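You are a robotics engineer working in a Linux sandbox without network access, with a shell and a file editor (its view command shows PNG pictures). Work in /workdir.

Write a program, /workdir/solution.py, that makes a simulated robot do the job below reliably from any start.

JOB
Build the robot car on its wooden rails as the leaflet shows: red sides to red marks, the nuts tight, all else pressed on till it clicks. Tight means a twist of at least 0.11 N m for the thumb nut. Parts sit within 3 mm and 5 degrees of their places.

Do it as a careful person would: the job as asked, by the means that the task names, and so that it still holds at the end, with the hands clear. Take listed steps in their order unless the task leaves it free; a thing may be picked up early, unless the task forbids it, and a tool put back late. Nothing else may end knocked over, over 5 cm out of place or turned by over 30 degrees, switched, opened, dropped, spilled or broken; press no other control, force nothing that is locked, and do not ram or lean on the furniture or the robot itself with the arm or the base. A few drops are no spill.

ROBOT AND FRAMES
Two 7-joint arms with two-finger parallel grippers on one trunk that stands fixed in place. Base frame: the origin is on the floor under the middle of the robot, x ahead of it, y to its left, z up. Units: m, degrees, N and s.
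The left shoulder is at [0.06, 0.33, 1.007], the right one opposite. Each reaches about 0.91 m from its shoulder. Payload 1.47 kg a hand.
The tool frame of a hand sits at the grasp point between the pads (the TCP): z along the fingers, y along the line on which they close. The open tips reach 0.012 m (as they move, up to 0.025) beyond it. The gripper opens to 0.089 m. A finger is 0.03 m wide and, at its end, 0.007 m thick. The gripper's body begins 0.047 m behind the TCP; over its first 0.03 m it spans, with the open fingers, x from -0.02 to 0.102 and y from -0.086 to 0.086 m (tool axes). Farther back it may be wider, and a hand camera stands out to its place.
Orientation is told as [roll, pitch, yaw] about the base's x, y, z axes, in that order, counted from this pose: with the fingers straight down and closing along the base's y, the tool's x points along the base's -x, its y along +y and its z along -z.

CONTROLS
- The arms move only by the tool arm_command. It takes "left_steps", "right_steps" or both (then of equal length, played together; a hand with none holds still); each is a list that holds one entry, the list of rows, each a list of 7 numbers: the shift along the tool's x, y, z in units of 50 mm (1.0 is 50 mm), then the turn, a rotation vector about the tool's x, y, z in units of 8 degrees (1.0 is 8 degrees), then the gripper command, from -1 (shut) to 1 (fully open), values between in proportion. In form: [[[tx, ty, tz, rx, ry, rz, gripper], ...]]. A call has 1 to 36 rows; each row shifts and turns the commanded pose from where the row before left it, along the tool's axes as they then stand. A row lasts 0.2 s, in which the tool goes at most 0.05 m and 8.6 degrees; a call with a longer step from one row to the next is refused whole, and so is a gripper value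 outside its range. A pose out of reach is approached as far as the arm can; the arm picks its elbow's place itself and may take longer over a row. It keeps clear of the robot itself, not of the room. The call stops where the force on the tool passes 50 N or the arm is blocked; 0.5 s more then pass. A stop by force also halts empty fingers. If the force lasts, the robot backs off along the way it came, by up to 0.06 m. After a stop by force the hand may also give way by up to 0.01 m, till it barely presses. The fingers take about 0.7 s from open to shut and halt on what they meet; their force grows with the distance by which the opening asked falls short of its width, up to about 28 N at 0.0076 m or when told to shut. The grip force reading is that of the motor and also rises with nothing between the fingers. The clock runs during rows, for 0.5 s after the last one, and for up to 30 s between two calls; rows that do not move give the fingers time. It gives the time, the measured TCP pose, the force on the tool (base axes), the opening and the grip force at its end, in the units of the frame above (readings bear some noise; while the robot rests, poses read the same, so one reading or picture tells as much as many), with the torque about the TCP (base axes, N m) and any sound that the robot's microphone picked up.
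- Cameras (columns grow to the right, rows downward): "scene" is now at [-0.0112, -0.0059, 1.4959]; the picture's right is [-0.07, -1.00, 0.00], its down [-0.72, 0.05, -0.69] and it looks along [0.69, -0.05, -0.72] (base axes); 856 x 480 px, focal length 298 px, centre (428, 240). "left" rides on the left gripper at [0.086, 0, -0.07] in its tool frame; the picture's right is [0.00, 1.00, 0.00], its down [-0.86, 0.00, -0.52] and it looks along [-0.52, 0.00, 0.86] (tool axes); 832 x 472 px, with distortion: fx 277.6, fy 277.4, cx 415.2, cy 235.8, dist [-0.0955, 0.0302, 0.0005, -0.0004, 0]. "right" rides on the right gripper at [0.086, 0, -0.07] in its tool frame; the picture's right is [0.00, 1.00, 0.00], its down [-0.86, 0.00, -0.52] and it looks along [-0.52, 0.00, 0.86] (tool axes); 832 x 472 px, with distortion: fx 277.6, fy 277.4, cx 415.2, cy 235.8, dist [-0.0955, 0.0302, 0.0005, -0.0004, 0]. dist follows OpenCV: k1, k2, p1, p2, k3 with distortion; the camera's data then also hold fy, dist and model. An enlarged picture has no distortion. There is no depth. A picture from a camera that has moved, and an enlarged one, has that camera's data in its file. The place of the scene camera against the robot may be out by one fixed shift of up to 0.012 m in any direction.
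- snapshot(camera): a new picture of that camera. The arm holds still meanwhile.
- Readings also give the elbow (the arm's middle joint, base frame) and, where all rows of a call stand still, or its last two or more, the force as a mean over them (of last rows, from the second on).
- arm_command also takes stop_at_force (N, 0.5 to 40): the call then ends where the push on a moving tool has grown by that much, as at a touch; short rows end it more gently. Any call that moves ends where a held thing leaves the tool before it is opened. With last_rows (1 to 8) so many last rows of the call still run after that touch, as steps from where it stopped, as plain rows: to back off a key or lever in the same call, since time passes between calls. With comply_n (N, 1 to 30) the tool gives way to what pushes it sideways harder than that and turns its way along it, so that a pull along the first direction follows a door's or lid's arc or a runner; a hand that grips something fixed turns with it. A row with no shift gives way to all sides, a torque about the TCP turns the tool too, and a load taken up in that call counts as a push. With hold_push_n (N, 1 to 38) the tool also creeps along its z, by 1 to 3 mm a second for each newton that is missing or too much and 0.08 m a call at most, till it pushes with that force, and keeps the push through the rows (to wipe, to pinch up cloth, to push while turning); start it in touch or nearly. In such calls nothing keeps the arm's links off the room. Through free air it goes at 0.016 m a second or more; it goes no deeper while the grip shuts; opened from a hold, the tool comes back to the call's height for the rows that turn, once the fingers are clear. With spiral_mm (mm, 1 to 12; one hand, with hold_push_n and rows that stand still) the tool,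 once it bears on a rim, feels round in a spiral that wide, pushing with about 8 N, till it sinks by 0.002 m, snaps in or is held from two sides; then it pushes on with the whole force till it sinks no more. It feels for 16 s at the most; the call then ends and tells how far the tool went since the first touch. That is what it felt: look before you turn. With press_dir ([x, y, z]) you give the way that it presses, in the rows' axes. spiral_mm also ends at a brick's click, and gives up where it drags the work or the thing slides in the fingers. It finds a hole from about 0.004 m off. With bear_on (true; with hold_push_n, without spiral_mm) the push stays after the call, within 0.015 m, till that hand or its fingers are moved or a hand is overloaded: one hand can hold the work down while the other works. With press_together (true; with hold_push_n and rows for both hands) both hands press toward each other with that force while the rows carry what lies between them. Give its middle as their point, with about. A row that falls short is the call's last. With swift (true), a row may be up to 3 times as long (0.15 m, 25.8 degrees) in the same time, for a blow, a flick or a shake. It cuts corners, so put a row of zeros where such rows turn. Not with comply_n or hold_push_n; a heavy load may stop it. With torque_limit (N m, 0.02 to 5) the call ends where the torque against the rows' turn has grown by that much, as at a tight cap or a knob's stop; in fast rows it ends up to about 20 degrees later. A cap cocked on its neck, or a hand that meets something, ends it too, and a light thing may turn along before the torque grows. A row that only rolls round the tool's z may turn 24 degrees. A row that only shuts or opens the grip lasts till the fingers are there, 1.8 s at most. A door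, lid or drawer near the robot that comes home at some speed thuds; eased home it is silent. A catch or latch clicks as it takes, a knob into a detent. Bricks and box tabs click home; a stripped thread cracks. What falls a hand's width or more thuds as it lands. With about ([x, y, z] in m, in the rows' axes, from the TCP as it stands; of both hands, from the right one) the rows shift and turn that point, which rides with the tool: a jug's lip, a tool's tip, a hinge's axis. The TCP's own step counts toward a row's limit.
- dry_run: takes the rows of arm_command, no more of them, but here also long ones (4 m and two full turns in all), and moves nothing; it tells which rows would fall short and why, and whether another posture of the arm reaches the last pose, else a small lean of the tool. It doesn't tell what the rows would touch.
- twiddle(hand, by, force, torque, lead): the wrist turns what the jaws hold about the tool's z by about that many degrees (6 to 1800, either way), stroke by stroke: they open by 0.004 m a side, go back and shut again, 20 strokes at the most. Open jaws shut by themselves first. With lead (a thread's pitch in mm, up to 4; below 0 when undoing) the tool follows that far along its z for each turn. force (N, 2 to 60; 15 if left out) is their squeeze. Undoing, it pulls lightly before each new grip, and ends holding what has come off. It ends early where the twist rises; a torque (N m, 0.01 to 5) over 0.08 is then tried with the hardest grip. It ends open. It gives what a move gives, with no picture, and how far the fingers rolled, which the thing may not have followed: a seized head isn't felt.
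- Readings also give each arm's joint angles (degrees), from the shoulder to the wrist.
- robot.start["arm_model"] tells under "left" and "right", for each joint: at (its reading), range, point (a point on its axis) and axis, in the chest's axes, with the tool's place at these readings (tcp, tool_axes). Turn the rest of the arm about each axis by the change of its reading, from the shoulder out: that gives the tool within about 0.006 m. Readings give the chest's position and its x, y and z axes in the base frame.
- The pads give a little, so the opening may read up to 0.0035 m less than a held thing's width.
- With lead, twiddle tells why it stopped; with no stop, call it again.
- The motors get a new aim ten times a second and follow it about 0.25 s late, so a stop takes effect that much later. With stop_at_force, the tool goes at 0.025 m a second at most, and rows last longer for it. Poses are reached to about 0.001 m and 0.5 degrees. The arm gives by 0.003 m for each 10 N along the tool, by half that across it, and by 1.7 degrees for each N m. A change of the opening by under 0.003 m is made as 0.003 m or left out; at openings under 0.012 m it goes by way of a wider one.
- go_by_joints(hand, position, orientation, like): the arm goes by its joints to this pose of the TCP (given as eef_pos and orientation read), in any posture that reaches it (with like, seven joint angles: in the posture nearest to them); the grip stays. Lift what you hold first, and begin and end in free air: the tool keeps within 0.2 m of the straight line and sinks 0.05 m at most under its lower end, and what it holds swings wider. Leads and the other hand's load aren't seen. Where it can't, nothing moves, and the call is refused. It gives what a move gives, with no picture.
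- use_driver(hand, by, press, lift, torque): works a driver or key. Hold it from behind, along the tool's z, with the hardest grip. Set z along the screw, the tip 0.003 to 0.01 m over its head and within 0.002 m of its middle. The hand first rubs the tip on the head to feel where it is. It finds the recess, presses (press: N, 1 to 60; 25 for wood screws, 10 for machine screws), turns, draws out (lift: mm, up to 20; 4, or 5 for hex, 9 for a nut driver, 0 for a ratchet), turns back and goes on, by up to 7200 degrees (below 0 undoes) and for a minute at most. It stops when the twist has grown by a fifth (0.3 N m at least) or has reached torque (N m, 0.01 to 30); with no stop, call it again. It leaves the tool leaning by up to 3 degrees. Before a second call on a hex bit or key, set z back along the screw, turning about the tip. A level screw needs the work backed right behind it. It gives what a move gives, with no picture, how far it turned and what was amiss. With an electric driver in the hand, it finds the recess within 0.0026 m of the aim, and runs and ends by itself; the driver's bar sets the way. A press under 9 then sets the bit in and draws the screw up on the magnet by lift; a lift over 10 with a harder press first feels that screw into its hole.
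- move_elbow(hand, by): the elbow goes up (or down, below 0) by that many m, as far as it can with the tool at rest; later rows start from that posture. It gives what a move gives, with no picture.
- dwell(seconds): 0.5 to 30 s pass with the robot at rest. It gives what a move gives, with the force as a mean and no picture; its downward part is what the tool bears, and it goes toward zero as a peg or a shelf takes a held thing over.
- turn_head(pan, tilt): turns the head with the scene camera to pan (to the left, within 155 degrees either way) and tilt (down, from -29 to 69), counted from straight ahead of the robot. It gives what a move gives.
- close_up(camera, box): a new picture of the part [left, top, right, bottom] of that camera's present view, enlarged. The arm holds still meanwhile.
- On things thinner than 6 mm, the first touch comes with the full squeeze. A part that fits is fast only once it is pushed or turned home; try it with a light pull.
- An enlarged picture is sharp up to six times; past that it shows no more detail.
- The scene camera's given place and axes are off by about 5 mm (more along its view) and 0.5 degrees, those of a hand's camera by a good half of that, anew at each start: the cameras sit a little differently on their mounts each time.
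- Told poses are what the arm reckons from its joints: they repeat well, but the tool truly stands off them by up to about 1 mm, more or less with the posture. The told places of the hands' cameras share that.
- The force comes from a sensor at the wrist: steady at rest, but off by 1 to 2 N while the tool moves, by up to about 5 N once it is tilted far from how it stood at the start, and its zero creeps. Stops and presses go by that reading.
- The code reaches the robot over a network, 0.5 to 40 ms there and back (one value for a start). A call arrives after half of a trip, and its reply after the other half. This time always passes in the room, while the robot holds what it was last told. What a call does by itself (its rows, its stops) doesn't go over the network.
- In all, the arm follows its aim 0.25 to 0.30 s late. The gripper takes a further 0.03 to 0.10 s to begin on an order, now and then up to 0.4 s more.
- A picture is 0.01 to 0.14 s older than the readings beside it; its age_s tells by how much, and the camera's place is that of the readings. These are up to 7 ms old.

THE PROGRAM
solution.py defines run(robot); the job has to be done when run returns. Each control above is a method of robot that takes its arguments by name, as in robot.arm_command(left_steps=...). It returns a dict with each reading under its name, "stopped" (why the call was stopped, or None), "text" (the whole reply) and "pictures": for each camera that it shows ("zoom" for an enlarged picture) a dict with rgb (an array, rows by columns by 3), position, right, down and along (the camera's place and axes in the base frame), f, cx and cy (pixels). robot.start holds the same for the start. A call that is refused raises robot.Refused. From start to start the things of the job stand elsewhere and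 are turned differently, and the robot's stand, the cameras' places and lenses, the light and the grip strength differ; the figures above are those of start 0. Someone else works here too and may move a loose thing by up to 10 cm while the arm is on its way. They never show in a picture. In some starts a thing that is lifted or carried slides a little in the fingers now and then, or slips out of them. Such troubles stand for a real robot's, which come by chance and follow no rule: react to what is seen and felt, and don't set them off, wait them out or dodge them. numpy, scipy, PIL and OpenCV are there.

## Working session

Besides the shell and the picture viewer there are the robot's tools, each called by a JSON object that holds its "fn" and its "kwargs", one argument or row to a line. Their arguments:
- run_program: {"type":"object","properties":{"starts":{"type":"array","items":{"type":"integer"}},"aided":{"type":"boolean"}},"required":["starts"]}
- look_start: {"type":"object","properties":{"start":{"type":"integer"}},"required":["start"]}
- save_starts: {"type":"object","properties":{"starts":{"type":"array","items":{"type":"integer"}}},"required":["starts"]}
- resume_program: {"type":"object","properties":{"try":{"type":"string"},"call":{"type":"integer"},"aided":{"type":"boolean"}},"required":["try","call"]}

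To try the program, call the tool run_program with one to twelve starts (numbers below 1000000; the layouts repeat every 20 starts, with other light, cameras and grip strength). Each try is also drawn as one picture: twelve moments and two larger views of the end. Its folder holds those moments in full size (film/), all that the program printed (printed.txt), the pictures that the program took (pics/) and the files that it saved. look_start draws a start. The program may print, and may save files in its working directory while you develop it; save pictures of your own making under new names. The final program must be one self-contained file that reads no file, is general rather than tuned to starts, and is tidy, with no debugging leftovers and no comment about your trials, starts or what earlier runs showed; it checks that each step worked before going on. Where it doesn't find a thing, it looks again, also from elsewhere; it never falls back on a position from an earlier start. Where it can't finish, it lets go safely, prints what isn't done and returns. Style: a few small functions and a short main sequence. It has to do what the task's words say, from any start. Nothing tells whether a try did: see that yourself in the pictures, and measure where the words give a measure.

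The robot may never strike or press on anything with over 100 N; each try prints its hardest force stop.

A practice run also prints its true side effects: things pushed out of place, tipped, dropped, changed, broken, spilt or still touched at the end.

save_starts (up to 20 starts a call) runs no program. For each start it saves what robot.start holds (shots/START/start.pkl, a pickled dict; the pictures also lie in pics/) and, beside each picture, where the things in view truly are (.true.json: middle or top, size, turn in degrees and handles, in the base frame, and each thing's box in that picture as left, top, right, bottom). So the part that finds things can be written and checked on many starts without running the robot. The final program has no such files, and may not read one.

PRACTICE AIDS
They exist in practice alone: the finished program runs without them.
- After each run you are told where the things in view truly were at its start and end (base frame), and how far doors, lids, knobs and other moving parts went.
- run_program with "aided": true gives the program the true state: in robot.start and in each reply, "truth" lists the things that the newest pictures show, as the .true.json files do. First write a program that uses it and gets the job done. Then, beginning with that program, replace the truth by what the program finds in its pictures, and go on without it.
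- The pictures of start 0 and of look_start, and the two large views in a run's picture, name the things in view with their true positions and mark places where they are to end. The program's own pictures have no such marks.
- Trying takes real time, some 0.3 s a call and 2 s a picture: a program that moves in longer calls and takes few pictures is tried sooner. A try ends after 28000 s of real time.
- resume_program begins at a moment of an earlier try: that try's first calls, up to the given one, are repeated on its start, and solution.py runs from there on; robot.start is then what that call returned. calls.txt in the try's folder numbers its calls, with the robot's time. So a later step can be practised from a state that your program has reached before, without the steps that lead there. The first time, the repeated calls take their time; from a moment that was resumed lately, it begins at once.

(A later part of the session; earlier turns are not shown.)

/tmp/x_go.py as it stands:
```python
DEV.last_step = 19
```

```bash
cd /workdir && cat src/hand.py src/dev.py dev/go.py build.py
```

```text
# ---------------------------------------------------------------- the hands

MOUNT = shift(86, 0, -70) @ turn(-24.4, -24.41, 87.55)  # a hand's camera in its tool frame, as told
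OPEN = 89


class Trouble(Exception):
    """A step that did not work."""


def clicked(reply):
    return any(sound in str(reply.get('heard')) for sound in ('snap', 'click'))


def fell_short(reply):
    return any('out of reach' in key for key in reply)


class Hand:
    """One arm with its gripper and camera."""

    def __init__(self, robot, name, readings):
        self.robot, self.name, self.readings = robot, name, readings
        self.side = 1 if name == 'left' else -1
        self.lens, self.model = robot.start['pictures'][name], robot.start['arm_model'][name]
        self.shoulder = np.array([60, 330 * self.side, 1007])
        self.opening = OPEN
        self.correction = np.eye(4)  # from the told camera to the true one
        self.bias = np.zeros(3)  # of the TCP's reading against the steadier place of the camera
        self.aim, self.looks = self.pose, 0  # the commanded pose, and how many pictures bear it out

    def read(self, what):
        return np.array(self.readings[f'{self.name}_{what}'])

    @property
    def pose(self):
        pose = shift(*1000 * self.read('eef_pos') + self.bias)
        pose[:3, :3] = (Rotation.from_euler('xyz', self.read('orientation'), degrees=True).as_matrix()
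                        @ np.diag([-1, 1, -1]))
        return pose

    @property
    def gap(self):
        return 1000 * float(self.read('finger_gap'))

    def rows(self, poses, openings=None):
        """The rows that lead from the commanded pose through these poses."""
        steps = [twist(inv(a) @ b) for a, b in zip([self.aim, *poses], poses)]
        return [[*map(float, six[:3] / 50), *map(float, six[3:] / 8), float(2 * opening / OPEN - 1)]
                for six, opening in zip(steps, openings or itertools.repeat(self.opening))]

    def play(self, poses, openings=None, **options):
        """Run through the poses, a row each, and keep track of the commanded pose."""
        for first in range(0, len(poses), 36):
            way = [self.aim, *poses[first:first + 36]]
            rows = self.rows(way[1:], openings and openings[first:])
            reply = self.robot.arm_command(**{self.name + '_steps': [rows]}, **options)
            self.readings.update(reply)
            DEV.reply(self, reply, options)  # dev
            self.aim = way[-1]
            if 'lies on the row' in str(reply['stopped']):
                fine = [a @ untwist(k / 20 * twist(inv(a) @ b)) for a, b in zip(way, way[1:]) for k in range(21)]
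                self.aim = min(fine, key=lambda pose: np.linalg.norm(twist(inv(pose) @ self.pose)))
            elif reply['stopped'] or fell_short(reply) or 'hold_push_n' in options:
                self.aim, self.looks = self.pose, 0
            if reply['stopped'] or fell_short(reply):
                self.looks = 0
                break
        return reply

    def way(self, poses, stride=45.0, swing=7.5):
        """Even steps along the straight lines through these poses."""
        way = []
        for start, end in zip([self.aim, *poses], poses):
            six = twist(inv(start) @ end)
            count = int(np.ceil(max(np.linalg.norm(six[:3]) / stride, np.linalg.norm(six[3:]) / swing)))
            way += [start @ untwist(six * (k + 1) / count) for k in range(count)]
        return way

    def move(self, *poses, stride=45.0, settle=0, **options):
        if np.linalg.norm((poses[-1] - self.aim)[:3, 3]) > 100:
            self.looks = 0
        return self.play(self.way(poses, stride) + [poses[-1]] * settle or [self.aim], **options)

    def go(self, *poses, **options):
        """A move that has to reach its end."""
        reply = self.move(*poses, **options)
        if reply['stopped'] or fell_short(reply):
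            raise Trouble(reply['stopped'] or f'the {self.name} arm does not reach that far')

    def reaches(self, poses):
        reply = self.robot.dry_run(**{self.name + '_steps': [self.rows(poses)]})
        return 'every row is in reach' in reply['text']

    def press(self, way, force, poses=None, **options):
        """Push with this force along a way in the base frame; tells whether something clicked."""
        way = [float(v) for v in self.aim[:3, :3].T @ unit(np.array(way, float))]
        return clicked(self.play(poses or [self.aim] * 6, hold_push_n=force, press_dir=way, **options))

    def grip(self, opening):
        self.opening = min(opening, OPEN)
        self.play([self.aim] * 2)

    def look(self, centre, radius):
        """An enlarged picture that shows this much about a point."""
        x, y, depth = place(inv(self.aim @ MOUNT @ self.correction), centre)
        lens, spread = self.lens, (x * x + y * y) / depth ** 2
        scale = lens['f'] * (1 + lens['dist'][0] * spread + lens['dist'][1] * spread ** 2) / depth
        size = np.array(lens['rgb'].shape[1::-1])
        half = np.clip(radius * lens['f'] / depth / size[1], 1 / 12, 1 / 2) * size
        middle = np.clip([lens['cx'] + x * scale, lens['cy'] + y * scale], half, size - half)
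        reply = self.robot.close_up(camera=self.name, box=[int(v) for v in (*middle - half, *middle + half)])
        view = View(reply['pictures']['zoom'], self.correction)
        view.tool = view.told @ inv(MOUNT)
        view.hand = [(fingers(self.gap) + linkage(self.gap), view.tool)]
        self.looks += 1
        DEV.drift = twist(inv(self.aim) @ view.tool)  # dev
        self.bias += (view.tool - self.pose)[:3, 3] / min(self.looks, 3)
        self.aim = self.aim @ untwist(twist(inv(self.aim) @ view.tool) / min(self.looks, 3))
        DEV.view(self, view)  # dev
        return view

    def turn_round(self):
        """Roll the wrist, the way its last joint allows, till the camera is on the far side."""
        sense = np.sign(np.dot(self.model['axis'][6], self.model['tool_axes'][2]))
        angle, joint = twist(inv(self.aim) @ leaning(0))[5], self.read('joint angles')[6]
        angle = min((angle - 360, angle, angle + 360), key=lambda a: abs(joint + sense * a))
        self.play([self.aim @ turn(z=angle * k / 12) for k in range(1, 13)])

    def calibrate(self):
        """Find where the camera truly sits, from its picture of the fingers."""
        for opening, slack in (60, 4), (24, 0.5):
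            self.grip(opening)
            view = self.look(place(self.aim, [0, 0, 8]), 27)
            seen, found = fit(view, fingers(self.gap), view.tool, [slack] * 3 + [0.15] * 3,
                              [(linkage(self.gap), view.tool)])
            self.correction = inv(MOUNT) @ inv(seen) @ view.pose
            DEV.log('calibrate', self.name, twist(self.correction), found)  # dev
import time, pickle
from PIL import Image
np.set_printoptions(precision=2, suppress=True, linewidth=200)
class DEV:
    n = 0; last = None; clock = 0; quiet = False; t0 = time.time(); lines = []
    @staticmethod
    def log(*a):
        with open('log.txt', 'a') as f: print(f'[{DEV.clock:.0f}]', *[np.round(x, 2) if isinstance(x, float) else x for x in a], file=f)
    @staticmethod
    def reply(hand, r, options):
        DEV.clock = r['clock']
        extra = {k: v for k, v in r.items() if not k.startswith(('left_', 'right_', 'chest', 'head', 'text', 'pict', 'clock', 'stopped', 'truth', 'arm_model')) and 'joints allow' not in k and 'so far' not in k}
        if ('hold_push_n' in options or 'torque_limit' in options or extra or r['stopped']) and not DEV.quiet:
            DEV.log('   ', hand.name[0], {k: v for k, v in options.items() if k not in ('press_dir', 'about')}, hand.pose[:3, 3], 'F', hand.read('wrist_force'), 'T', hand.read('wrist_torque'), 'gap', hand.gap, (r['stopped'] or '')[8:75], extra)
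    @staticmethod
    def view(hand, view):
        DEV.n += 1; view.n = DEV.n; view.marks = view.rgb.copy()
        pickle.dump(dict(jpg=cv2.imencode('.png', view.rgb)[1], f=view.f, centre=view.centre, told=view.told, pose=view.pose, gap=getattr(hand, 'gap', 0), hand=getattr(hand, 'name', 'scene')), open(f'v{view.n:03d}.pkl', 'wb'))
    @staticmethod
    def fitted(view, points, offsets):
        if not hasattr(view, 'marks'): return
        for (u, v), o in zip(view.pixels(points), offsets):
            cv2.circle(view.marks, (int(round(u)), int(round(v))), 1, (255, 0, 255) if abs(o) < .35 else (0, 255, 0), -1)
        if hasattr(view, 'n'): Image.fromarray(view.marks).save(f'v{view.n:03d}.jpg', quality=88)
    skip_screw = False; press = {}; calls = 0; first = 0; last_step = 99; state = None; hook = None
    @staticmethod
    def save(job, k):
        st = dict(call=DEV.calls, car=job.car.tolist(), hands={s: dict(correction=h.correction.tolist(), opening=h.opening, bias=h.bias.tolist(), aim=h.aim.tolist(), lens={a: h.lens[a] for a in ('f', 'cx', 'cy', 'dist')}, model=h.model) for s, h in job.hands.items()}, extra=getattr(job, 'dev_extra', None))
        pickle.dump(st, open(f'state{k}.pkl', 'wb'))
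        DEV.log(f'=== {k} call {DEV.calls} wall {time.time() - DEV.t0:.0f}')
class Counting:
    def __init__(self, robot):
        self.robot, self.Refused, self.start = robot, robot.Refused, dict(robot.start)
    def __getattr__(self, name):
        def call(**kw):
            DEV.calls += 1
            return getattr(self.robot, name)(**kw)
        return call
def run(robot):
    robot = Counting(robot)
    st = DEV.state
    if st:
        DEV.calls = st['call']
        robot.start['pictures'] = {n: dict(st['hands'][s]['lens'], rgb=np.zeros((472, 832, 3))) for s, n in ((1, 'left'), (-1, 'right'))}
        robot.start['arm_model'] = {n: st['hands'][s]['model'] for s, n in ((1, 'left'), (-1, 'right'))}
        if 'left_eef_pos' not in robot.start: robot.start.update({k: v for k, v in robot.dwell(seconds=0.5).items() if k != 'pictures'})
    job = Job(robot)
    if st:
        job.car = np.array(st['car'])
        for s, h in job.hands.items():
            h.correction, h.opening, h.bias = np.array(st['hands'][s]['correction']), st['hands'][s]['opening'], np.array(st['hands'][s]['bias'])
            h.aim = np.array(st['hands'][s].get('aim', h.pose))
        for kind, seat in STEPS[:DEV.first]: job.add(kind, seat)
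    else:
        job.get_ready()
    if DEV.hook: return DEV.hook(job)
    try:
        for k, (kind, seat) in enumerate(STEPS):
            if DEV.first <= k:
                DEV.save(job, k)
                if k > DEV.last_step: break
                job.do(kind, seat)
    except Trouble as t:
        print('FAILED', k, kind.name, t); DEV.log('FAILED', k, kind.name, t)
# usage: go.py LAST [rundir FIRST] [extra.py ...]  -> builds solution.py for a (resumed) dev run
import sys,pickle,subprocess
a=[x for x in sys.argv[1:] if not x.endswith('.py')]; extra=[x for x in sys.argv[1:] if x.endswith('.py')]
s=f'DEV.last_step = {a[0]}\n'
if len(a)>1:
    st=pickle.load(open(f'runs/{a[1]}/state{a[2]}.pkl','rb'))
    s+=f'from numpy import array\nDEV.first = {int(a[2].rstrip("abcdefgh"))}\nDEV.state = {st!r}\n'
    print('resume',a[1],'call',st['call'])
open('/tmp/x_go.py','w').write(s)
subprocess.run(['python3','build.py','/tmp/x_go.py',*extra])
import sys,re
final='final' in sys.argv
names=['geom','kit','see','find','hand','job']
extra=[a for a in sys.argv[1:] if a!='final']
src=''.join(open(f'src/{n}.py').read() for n in names)
if final: src=''.join(l for l in src.splitlines(True) if not l.rstrip().endswith('# dev'))
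else: src+='\n\n'+open('src/dev.py').read()+''.join('\n\n'+open(e).read() for e in extra)
open('solution.py','w').write(src)
compile(src,'solution.py','exec')
```

```bash
cd /workdir && cat src/geom.py src/kit.py
```

```text
import functools
import itertools

import cv2
import numpy as np
from scipy.spatial import ConvexHull
from scipy.spatial.transform import Rotation

# ---------------------------------------------------------------- poses (mm, degrees)

UP = np.array([0, 0, 1.0])


def shift(x=0.0, y=0.0, z=0.0):
    pose = np.eye(4)
    pose[:3, 3] = x, y, z
    return pose


def turn(x=0.0, y=0.0, z=0.0):
    """The pose turned by this rotation vector."""
    pose = np.eye(4)
    pose[:3, :3] = Rotation.from_rotvec([x, y, z], degrees=True).as_matrix()
    return pose


def inv(pose):
    return np.linalg.inv(pose)


def place(pose, points):
    return np.asarray(points, float) @ pose[:3, :3].T + pose[:3, 3]


def twist(pose):
    """A pose as six numbers: its shift and its rotation vector."""
    return np.r_[pose[:3, 3], Rotation.from_matrix(pose[:3, :3]).as_rotvec(degrees=True)]


def untwist(six):
    return shift(*six[:3]) @ turn(*six[3:])


def heading(pose):
    return np.degrees(np.arctan2(pose[1, 0], pose[0, 0]))


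def leaning(lean, yaw=0.0):
    """Fingers down and leaning ahead, with the hand's camera on the side away from the robot."""
    return turn(z=yaw) @ turn(y=-lean) @ turn(x=180)


def sideways(side):
    """Fingers down and leaning ahead, one behind the other, with the camera to the left (1) or right (-1)."""
    return turn(y=-25) @ leaning(0, 90 * side)


def lifted(pose, height):
    return shift(z=height) @ pose


def at_height(pose, height):
    return lifted(pose, height - pose[2, 3])


def level(pose):
    return shift(*pose[:3, 3]) @ turn(z=heading(pose))


def unit(vectors):
    return vectors / (np.linalg.norm(vectors, axis=-1, keepdims=True) + 1e-12)


# ---------------------------------------------------------------- shapes


class Solid:
    """A convex piece of a thing: the hull of some points, grown by a fillet."""

    def __init__(self, points, colour, fillet=0.0):
        self.points, self.colour, self.fillet = np.array(points, float), colour, fillet
        self.planes = np.unique(ConvexHull(self.points).equations.round(5), axis=0)
        self.planes[:, 3] -= fillet
        self.middle = self.points.mean(axis=0)
        self.radius = np.linalg.norm(self.points - self.middle, axis=1).max() + 2 * fillet

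    def moved(self, pose):
        return Solid(place(pose, self.points), self.colour, self.fillet)

    def depth(self, eye, rays):
        """How far each ray from the eye goes till it meets the solid."""
        way, depth = self.middle - eye, np.full(len(rays), np.inf)
        near = (rays @ way) ** 2 > way @ way - self.radius ** 2
        slope = np.float32(rays[near] @ self.planes[:, :3].T + 1e-12)
        far = np.float32(-self.planes[:, :3] @ eye - self.planes[:, 3]) / slope
        enter = (far * (slope < 0)).max(axis=1)
        leave = np.where(slope > 0, far, np.inf).min(axis=1)
        depth[near] = np.where(enter < leave, enter, np.inf)
        return depth

    def outline(self, eye, step):
        """Points along the outline as seen from the eye, and their outward normals."""
        look = unit(self.middle - eye)
        across = unit(np.cross(look, [0.83, 0.41, 0.37]))
        rays = self.points - eye
        flat = rays @ np.c_[across, np.cross(look, across)] / (rays @ look)[:, None]
        ring = cv2.convexHull(np.float32(flat * 1000), returnPoints=False)[:, 0]
        start, side = self.points[ring], self.points[np.roll(ring, -1)] - self.points[ring]
        normal = np.cross(side, unit(start - eye))
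        length = np.linalg.norm(normal, axis=1)
        ends = np.cumsum(length)
        at = np.arange(step / 2, ends[-1], step)
        k = np.searchsorted(ends, at)
        part = 1 - (ends[k] - at) / length[k]
        return start[k] + side[k] * part[:, None] + unit(normal[k]) * self.fillet, unit(normal[k])


def box(colour, x, y, z, fillet=0.0):
    """A box over these spans; one number stands for a span about the middle."""
    spans = [(-s / 2, s / 2) if np.isscalar(s) else sorted(s) for s in (x, y, z)]
    corners = itertools.product(*[(low + fillet, high - fillet) for low, high in spans])
    return Solid(list(corners), colour, fillet)


def rod(colour, axis, centre, *rings):
    """A turned piece along an axis (0, 1, 2) through centre; each ring is (place, diameter)."""
    angle = np.linspace(0, 2 * np.pi, 24 if rings[0][1] < 25 else 48, endpoint=False)
    circle = np.c_[np.cos(angle), np.sin(angle)] / 2
    return Solid(np.vstack([np.insert(centre + circle * width, axis, at, axis=1)
                            for at, width in rings]), colour)


def disc(colour, centre, height, width):
    return rod(colour, 2, centre, (height, width), (height + 0.05, width))


def tip_reach(gap):
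    """How far the finger tips stand beyond the TCP; the linkage swings them on an arc."""
    return np.sqrt(55 ** 2 - (gap / 2 - 9) ** 2) - 29.94


def fingers(gap):
    """Pads, finger plates and knuckles in the tool frame."""
    tip = tip_reach(gap)

    def slab(inner, outer, half, end, bevel):
        profile = (half, tip - 39), (half, end - bevel), (half - bevel, end)
        return [Solid([(e * x, s * (gap / 2 + y), z) for e in SIDES for y in (inner, outer)
                       for x, z in profile], 'finger') for s in SIDES]

    return (slab(0, 2, 14.7, tip - 1.35, 1.85) + slab(2, 7, 15.8, tip, 2.35)
            + slab(7, 14, 7.8, tip - 11.55, 0.01))


def linkage(gap):
    """Roughly what the links behind the fingers hide."""
    tip = tip_reach(gap)
    return [box('finger', 36, (s * (gap / 2 - 1), s * (gap / 2 + 40)), (tip - 80, tip - 33)) for s in SIDES]


# ---------------------------------------------------------------- the kit
# Every thing is drawn as it sits on the car: x from the headlights to the motors, z up.

SIDES = (1, -1)
STUDS = [(81, 38), (81, -38), (-47, 45), (-47, -45)]
RAILS = 33  # from the mat to the chassis' top

CHASSIS = [box('orange', 182, 110, (-0.2, 0)),
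           box('black', (-29.8, -4.2), 62.7, (0, 11)), box('red', (-29.5, -4.4), (-37.6, -31.4), (0, 0.2)),
           box('black', (-41.4, -37.4), 22.2, (0, 8.5)), box('red', (-66.6, -62.6), 22.2, (0, 8.5)),
           box('black', (-91, -77.5), 36, (0, 9))]
for _s in SIDES:
    CHASSIS += [box('black', (68.5, 71.5), (26 * _s, 44 * _s), (0, 8), 0.8),
                box('black', (55.1, 67.1), (22.1 * _s, 25.1 * _s), (0, 8), 0.8),
                box('black', (1.6, 4.6), (28 * _s, 42 * _s), (0, 8), 0.8),
                box('black', (30.6, 47.6), (17.1 * _s, 25.1 * _s), (0, 9)),
                box('black', (30.6, 47.6), (44.9 * _s, 52.9 * _s), (0, 9))]
for _stud in STUDS:
    CHASSIS += [rod('steel', 2, _stud, (0, 4), (39, 4)), rod('white', 2, _stud, (39, 4), (49, 4), (50, 2))]


class Kind:
    """A sort of part: its shape, how it rests on the mat, and how it is held and set in."""

    def __init__(self, name, solids, width, tips, depth, rest=0, stand=(), alike=360, back=UP, clicks=True,
                 peek=(0, 0)):
        self.name, self.solids = name, solids
        self.width = width  # between the pads
        self.grasp = tips @ shift(z=-tip_reach(width))  # the tool's pose in the part's frame
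        self.depth = depth  # from its first touch with the car to its seat
        self.rest, self.stand = rest, list(stand)  # its origin's height over the mat, and what it stands in
        self.alike = alike  # it is the same again after this turn about z
        self.back = np.array(back)  # the side from which it goes on
        self.clicks = clicks
        self.peek = peek  # how far aside it has to be held for the camera to see its place
        points = np.vstack([solid.points for solid in solids])
        self.size, self.centre = np.ptp(points, axis=0), (points.min(axis=0) + points.max(axis=0)) / 2
        self.colour = next(solid.colour for solid in solids if solid.colour != 'steel')


def tips_at(x, z, lean=25):
    """The middle of the finger tips. The hand leans, for it does not reach the car pointing down."""
    return shift(x, 0, z) @ leaning(lean)


def motor(name, side):
    axis = (0, 11.2)
    return Kind(name, [box('yellow', 37, 19, (0, 22.4), 2),
                       rod('yellow', 0, axis, (-18.5, 19), (-25.4, 19)),
                       rod('steel', 0, axis, (-25.4, 19), (-39.3, 19)),
                       rod('black', 0, axis, (-39.3, 17.6), (-44.5, 17.6)),
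                       rod('white', 1, (7.5, 11.2), (9.5 * side, 5.4), (19 * side, 5.4), (20 * side, 3.9))],
                19, tips_at(-3, 16.7), depth=9, clicks=False)


def wheel(name, side):
    tyre = (-13, 50.2), (-11.1, 57.8), (-6.8, 62.1), (6.8, 62.1), (11.1, 57.8), (13, 50.2)
    return Kind(name, [rod('black', 1, (0, 0), *tyre), rod('yellow', 1, (0, 0), (-13 * side, 12), (-25 * side, 12))]
                + [rod('spokes', 1, (0, 0), (13.05 * s, 48), (13.1 * s, 48)) for s in SIDES],
                62, shift(y=5 * side) @ sideways(side) @ shift(z=7),
                depth=11.5, rest=30.5, back=(0, side, 0))


LEFT_MOTOR, RIGHT_MOTOR = motor('left motor', 1), motor('right motor', -1)
LEFT_WHEEL, RIGHT_WHEEL = wheel('left wheel', 1), wheel('right wheel', -1)
STRAP = Kind('strap', [box('white', 12, 30.9, (21.6, 25), 0.9)]
             + [box('white', 12, (12.4 * s, 15.4 * s), (0, 21.6)) for s in SIDES],
             31, tips_at(8, 18.5), depth=8, alike=180)
PACK = Kind('power pack', [box('green', 18.9, (-19.9, 27.9), (0, 28), 1.5),
                           box('red', 18.9, (-27.9, -20), (0, 28), 1.5)],
            56, tips_at(6, 19), depth=9)
DRIVER = Kind('motor driver', [box('green', 28, 42, (9.1, 9.3)), box('red', (-14, -11.45), 42, (9.3, 9.35)),
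                               box('black', (-5.1, 8.9), 22, (9.3, 24.4))]
              + [box('blue', 11, (14.1 * s, 20.5 * s), (9.3, 18.5), 0.5) for s in SIDES],
              42, tips_at(6, 8.8, 20), depth=5.2)
LIGHTS = Kind('headlight bar', [box('black', 9.9, 76, (7, 23), 1.9)]
              + [rod('white', 0, (y, 15), (-5, 9.6), (-8.3, 9.6)) for y in (-28, -14, 14, 28)],
              76, tips_at(7, 16), depth=7, rest=2, stand=[box('black', 18.1, 44.1, (-2, 7))])
SPACER = Kind('spacer', [rod('steel', 2, (0, 0), (0, 12), (35.7, 12)),
                         rod('white', 2, (0, 0), (35.7, 11.8), (36, 11.2)), disc('hole', (0, 0), 36, 4.6)],
              12, tips_at(8, 31, 30), depth=50, alike=0, clicks=False)
DECK = Kind('upper deck', [box('blue', 148, 108, (2.5, 3)), box('black', (-37.8, 13.8), 30.6, (3, 15)),
                           box('black', (41.5, 54.5), 13, (3, 14))]
            + [disc('hole', (x - 17, y), 3, 4.45) for x, y in STUDS],
            30.6, tips_at(4, 10.8), depth=14, rest=12, clicks=False, peek=(-70, 0))
NUT = Kind('thumb nut', [rod('steel', 2, (0, 0), (0, 18), (11.7, 18)), disc('brass', (0, 0), 11.7, 18),
                         disc('hole', (0, 0), 11.8, 4.65)],
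           18.5, tips_at(10, 10.2, 32), depth=11, alike=0, clicks=False)
RECEIVER = Kind('receiver', [box('grey', 44.9, 24, (0, 21), 2.1), box('white', 34, 16, (21, 21.05))],
                24, tips_at(6, 18), depth=10, alike=180)
ANTENNA = Kind('antenna', [rod('black', 2, (0, 0), (0, 11), (15.5, 11), (19, 8.5)),
                           rod('black', 2, (0, 0), (19, 8.5), (64, 7)), rod('black', 2, (0, 0), (-9, 4.8), (0, 4.8)),
                           rod('red', 2, (0, 0), (63.8, 7.3), (68.2, 7.3)),
                           rod('black', 2, (0, 0), (68.2, 7), (71.5, 7), (74.8, 4.1))],
               8, tips_at(7, 27, 28), depth=9, rest=11, stand=[box('black', 24, 24, (-11, 0))], alike=90,
               peek=(0, -30))
```

```bash
cd /workdir && cat src/see.py src/find.py; tail -5 solution.py
```

```text
# ---------------------------------------------------------------- seeing
# A thing in the scene is a pair: its solids and its pose.


class View:
    """An undistorted picture with its camera's pose."""

    def __init__(self, picture, correction=np.eye(4)):
        self.rgb, self.f = picture['rgb'], picture['f']
        self.centre = np.array([picture['cx'], picture['cy']]) - 0.5
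        self.size = np.array(self.rgb.shape[1::-1])
        self.told = shift(*1000 * np.asarray(picture['position']))
        axes = np.c_[picture['right'], picture['down'], picture['along']]
        self.told[:3, :3] = Rotation.from_matrix(axes).as_matrix()
        self.pose = self.told @ correction
        self.smooth = cv2.GaussianBlur(np.float32(self.rgb), (0, 0), 1.1)
        self.edge_maps = None

    def masks(self):
        return colour_masks(self)

    def pixels(self, points):
        seen = place(inv(self.pose), points)
        return seen[..., :2] / np.maximum(seen[..., 2:], 1) * self.f + self.centre

    def shows(self, points, margin=3):
        at = self.pixels(points)
        return ((at > margin) & (at < self.size - 1 - margin)).all(axis=-1)

    def edge_distance(self, pixels, angles):
        """Pixels to the nearest edge whose normal lies at about that angle."""
        if self.edge_maps is None:
            slopes = np.array([cv2.Sobel(self.smooth, cv2.CV_32F, *d) for d in ((1, 0), (0, 1))])
            strongest = (slopes ** 2).sum(axis=0).argmax(axis=-1)
            dx, dy = np.take_along_axis(slopes, strongest[None, ..., None], -1)[..., 0]
            edges = cv2.Canny(np.int16(dx), np.int16(dy), 20, 36, L2gradient=True) > 0
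            self.edge_maps = np.array([
                cv2.distanceTransform(np.uint8(~edges | (abs(np.cos(np.arctan2(dy, dx) - a)) < 0.91)),
                                      cv2.DIST_L2, 3) for a in np.arange(8) * np.pi / 8])
        u, v = np.moveaxis(np.clip(pixels.round(), 0, self.size - 1).astype(int), -1, 0)
        return self.edge_maps[np.round(angles / np.pi * 8).astype(int) % 8, v, u]


def first_hit(things, eye, rays, skip=None):
    """The depth and the colour of what each ray meets first."""
    depth, colour = np.full(len(rays), np.inf), np.full(len(rays), 'mat', object)
    for solids, pose in things:
        own_eye, own_rays = place(inv(pose), eye), rays @ pose[:3, :3]
        for solid in solids:
            if solid is not skip:
                met = solid.depth(own_eye, own_rays)
                colour[met < depth] = solid.colour
                depth = np.minimum(met, depth)
    return depth, colour


def visible_edges(view, solids, pose, others):
    """Points where the thing's outlines should show, and their normals."""
    eye = view.pose[:3, 3]
    step = max(0.8, 6 * np.linalg.norm(eye - pose[:3, 3]) / view.f)
    lines = [solid.outline(place(inv(pose), eye), step) for solid in solids]
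    owner = np.concatenate([np.full(len(line[0]), k) for k, line in enumerate(lines)])
    points = place(pose, np.vstack([line[0] for line in lines]))
    normals = np.vstack([line[1] for line in lines]) @ pose[:3, :3].T
    colour = np.array([solid.colour for solid in solids], object)[owner]
    keep = view.shows(points, 8) & (colour != 'steel')
    points, normals, owner, colour = points[keep], normals[keep], owner[keep], colour[keep]
    free = np.linalg.norm(points - eye, axis=1) - 0.6 - np.array([s.fillet for s in solids])[owner] / 2
    keep = np.ones(len(points), bool)
    for aside in (-0.5, 0.5):
        rays = unit(points + aside * normals - eye)
        depth, behind = first_hit(others, eye, rays)
        for k, solid in enumerate(solids):
            met = np.where(owner == k, np.inf, first_hit([([solid], pose)], eye, rays)[0])
            behind[met < depth] = solid.colour
            depth = np.minimum(met, depth)
        keep &= depth > free
    keep &= behind != colour
    return points[keep], normals[keep]


def edge_offsets(view, points, normals, reach):
    """How far along its normal the picture has an edge near each point (nan: none)."""
    sight = points - view.pose[:3, 3]
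    pixel = np.linalg.norm(sight, axis=1).mean() / view.f
    count = int(2 * reach / pixel) + 3
    steps = np.arange(-count, count + 1) * pixel
    across = points[:, None] + normals[:, None] * steps[:, None]
    along = 2 * pixel * unit(np.cross(normals, sight))[:, None]
    colours = sum(cv2.remap(view.smooth, np.float32(view.pixels(across + k * along)), None,
                            cv2.INTER_LINEAR, borderMode=cv2.BORDER_REPLICATE) for k in (-1, 0, 1)) / 3
    slope = np.linalg.norm(colours[:, 2:] - colours[:, :-2], axis=2) / 2
    before, middle, after = slope[:, :-2], slope[:, 1:-1], slope[:, 2:]
    peaks = np.where((middle > before) & (middle >= after) & (middle > 3), middle, 0)
    pick = np.arange(len(points)), (np.sqrt(peaks) * np.exp(-(steps[2:-2] / reach) ** 2 / 2)).argmax(axis=1)
    fine = (before - after)[pick] / (2 * (before + after - 2 * middle)[pick] - 1e-6)
    return np.where(peaks[pick] > 0, steps[2:-2][pick[1]] + pixel * fine, np.nan)


def search(view, points, normals, axes, slack):
    """The twist about these axes, of about the size of slack, that lays the points on edges best."""
    pick = np.linspace(0, len(points) - 1, min(len(points), 200)).astype(int)
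    points, normals = points[pick], normals[pick]
    flat = view.pixels(points + normals) - view.pixels(points)
    angles, scale = np.arctan2(flat[:, 1], flat[:, 0]), np.linalg.norm(flat, axis=1)
    own, dice = place(inv(axes), points), np.random.default_rng(0)
    tries = dice.uniform(-2, 2, (2500, 6)) * slack * dice.uniform(0.1, 1, (2500, 1)) ** 0.5
    for spread in (0.3, 0.15, 0.07, 0):
        turns = Rotation.from_rotvec(tries[:, 3:], degrees=True).as_matrix()
        moved = place(axes, own @ turns.transpose(0, 2, 1) + tries[:, None, :3])
        miss = np.minimum(view.edge_distance(view.pixels(moved), angles) / scale, 1.5).mean(axis=1)
        best = tries[np.argsort(miss + 0.005 * ((tries / slack) ** 2).sum(axis=1))[:20]]
        tries = np.vstack([best, np.repeat(best, 40, axis=0) + dice.normal(0, spread, (800, 6)) * slack])
    return best[0]


def fit(view, solids, pose, slack, others=(), axes=None):
    """Fit a thing's outlines to the picture. Gives its pose and the share of outline that was found.

    slack tells how far off the given pose may be (mm, degrees) along and about the axes.
    """
    axes = pose if axes is None else axes
    slack, start, found = np.array(slack, float), inv(axes) @ pose, 0.0
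    points, normals = visible_edges(view, solids, pose, others)
    if len(points) < 12:
        return pose, found
    six = search(view, points, normals, axes, slack)
    coarse = max(1, np.linalg.norm(points - view.pose[:3, 3], axis=1).mean() / view.f / 0.35)
    for reach in coarse * np.array([0.9, 0.6, 0.4, 0.3, 0.3]):
        pose = axes @ untwist(six) @ start
        points, normals = visible_edges(view, solids, pose, others)
        if len(points) < 12:
            return pose, 0.0
        offsets = edge_offsets(view, points, normals, reach)
        found, seen = np.mean(abs(offsets) < 0.35 * coarse), np.isfinite(offsets)
        arms, ways = place(inv(axes), points[seen]) - six[:3], normals[seen] @ axes[:3, :3]
        slopes = np.c_[ways, np.radians(np.cross(arms, ways))]
        weighted = slopes.T / (1 + (offsets[seen] / reach / 0.4) ** 2) / 0.25 ** 2
        six = six + np.linalg.solve(weighted @ slopes + np.diag(slack ** -2),
                                    weighted @ offsets[seen] - six / slack ** 2)
    DEV.fitted(view, points, offsets)  # dev
    return axes @ untwist(six) @ start, found


def colour_masks(view):
    """For each colour of the kit, the pixels that may show it. The mat sets the white balance."""
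    red, green, blue = np.moveaxis(view.smooth, -1, 0)
    mat = view.smooth[(blue > 1.3 * red) & (blue < 2.3 * red) & (blue > 1.1 * green)]
    gain = np.array([86, 116, 146]) / np.median(mat, axis=0) if len(mat) > 5000 else 1
    hue, pure, light = cv2.split(cv2.cvtColor(np.float32(view.smooth * gain / 255), cv2.COLOR_RGB2HSV))

    def tint(middle, spread, least, most=1.0):
        return (abs((hue - middle + 180) % 360 - 180) < spread) & (pure > least) & (pure <= most)

    masks = {'red': tint(355, 22, 0.25), 'orange': tint(27, 12, 0.52), 'yellow': tint(60, 16, 0.3),
             'green': tint(135, 38, 0.22), 'blue': tint(222, 12, 0.53),
             'white': (pure < 0.22) & (light > 0.33), 'grey': (pure < 0.22) & (light > 0.18),
             'black': (pure < 0.3) & (light < 0.47) | (light < 0.2),
             'hole': light < cv2.morphologyEx(light, cv2.MORPH_CLOSE, np.ones((25, 25))) - 0.12,
             'mat': tint(208, 14, 0.27, 0.57) | tint(38, 9, 0.25, 0.56)}
    masks['brass'] = masks['white'] | tint(60, 30, 0.2)
    masks['spokes'] = masks['yellow'] | masks['black']
    return {colour: np.uint8(mask) if colour in ('white', 'grey', 'brass', 'black')
            else cv2.dilate(np.uint8(mask), np.ones((3, 3))) for colour, mask in masks.items()}


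def blobs(view, mask, height):
    """The outline of each patch of a mask, as it would lie at this height."""
    mask = cv2.morphologyEx(mask, cv2.MORPH_OPEN, np.ones((4, 4)))
    eye, found = view.pose[:3, 3], []
    for outline in cv2.findContours(mask, cv2.RETR_LIST, cv2.CHAIN_APPROX_SIMPLE)[0]:
        if cv2.contourArea(outline, True) < -20:
            rays = np.c_[(outline[:, 0] - view.centre) / view.f, np.ones(len(outline))] @ view.pose[:3, :3].T
            found.append(np.float32(eye[:2] + rays[:, :2] * (height - eye[2]) / rays[:, 2:]))
    return found


def match(view, things, poses, reach):
    """How well the colours of these things fit the picture at the best of some poses, each shifted
    by up to reach. Gives that score, from 0 to 1, and that pose."""
    points = place(poses[0], np.vstack([place(pose, s.points) for solids, pose in things for s in solids]))
    eye, middle = view.pose[:3, 3], (points.min(axis=0) + points.max(axis=0)) / 2
    flat = (points - eye)[:, :2] * (middle[2] - eye[2]) / (points[:, 2:] - eye[2]) + eye[:2]
    radius = np.linalg.norm(flat - middle[:2], axis=1).max() * 1.1 + 5
    cell = radius / 36
    margin = int(reach / cell) + 1
    steps = np.arange(-36 - margin, 37 + margin) * cell
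    grid = middle + np.stack(np.broadcast_arrays(steps[:, None], steps, 0), axis=-1)
    seen = {colour: np.float32(cv2.remap(mask, np.float32(view.pixels(grid)), None, cv2.INTER_NEAREST))
            for colour, mask in view.masks.items()}
    rays = unit(grid[margin:-margin, margin:-margin] - eye).reshape(-1, 3)
    best = 0.0, poses[0]
    for pose in poses:
        drawn = first_hit([(solids, pose @ own) for solids, own in things], eye, rays)[1].reshape(73, 73)
        drawn[cv2.distanceTransform(np.uint8(drawn == 'mat'), cv2.DIST_L2, 3) > 1 + 4 / cell] = 'steel'
        total = weights = 0
        for colour in set(drawn.flat) - {'steel'}:
            patch = np.float32(drawn == colour)
            share = cv2.matchTemplate(seen[colour], patch, cv2.TM_CCORR) / patch.sum()
            total, weights = total + np.log(share + 0.1) * patch.sum() ** 0.4, weights + patch.sum() ** 0.4
        score, (column, row) = cv2.minMaxLoc(np.exp(total / weights) - 0.1)[1::2]
        if score > best[0]:
            best = score, shift((row - margin) * cell, (column - margin) * cell) @ pose
    return best


def locate(view, kind, mat):
    """Where parts of this kind stand in the picture: scores and poses, the best first."""
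    things = [(kind.solids + kind.stand, np.eye(4))]
    centre, found = kind.centre, []
    for outline in blobs(view, view.masks[kind.colour], mat + kind.rest + centre[2]):
        spot, size, _ = cv2.minAreaRect(outline)
        if not np.median(kind.size) / 2 < max(size) < 2 * kind.size.max() or min(size) < kind.size.min() / 3:
            continue
        pose = shift(*spot, mat + kind.rest) @ shift(*-centre[:2])
        for span, step, least in (180, 15, 0.45), (10, 2.5, 0.6):
            yaws = np.arange(-min(span, kind.alike / 2), min(span, kind.alike / 2) + 1, step)
            score, pose = match(view, things, [pose @ shift(*centre) @ turn(z=yaw) @ shift(*-centre) for yaw in yaws],
                                kind.size.max() / 3 if span > 10 else 4)
            if score < least:
                break
        else:
            found.append((score, pose))
    return sorted(found, key=lambda hit: -hit[0])


def spot_chassis(view):
    """Rough poses of the bare chassis: the size of its orange patch tells how far away it is."""
    eye = view.pose[:3, 3]
    mask = cv2.morphologyEx(view.masks['orange'], cv2.MORPH_OPEN, np.ones((9, 9)))
    for outline in sorted(blobs(view, mask, eye[2] - 300), key=cv2.contourArea)[-1:]:
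        middle, sides, angle = cv2.minAreaRect(outline)
        scale = np.sqrt(182 * 110 / np.prod(sides))
        pose = shift(*eye + scale * np.r_[middle - eye[:2], -300])
        yield from (pose @ turn(z=angle + quarter) for quarter in (0, 90, 180, 270))

DEV.last_step = 19


DEV.skip_screw = True
```

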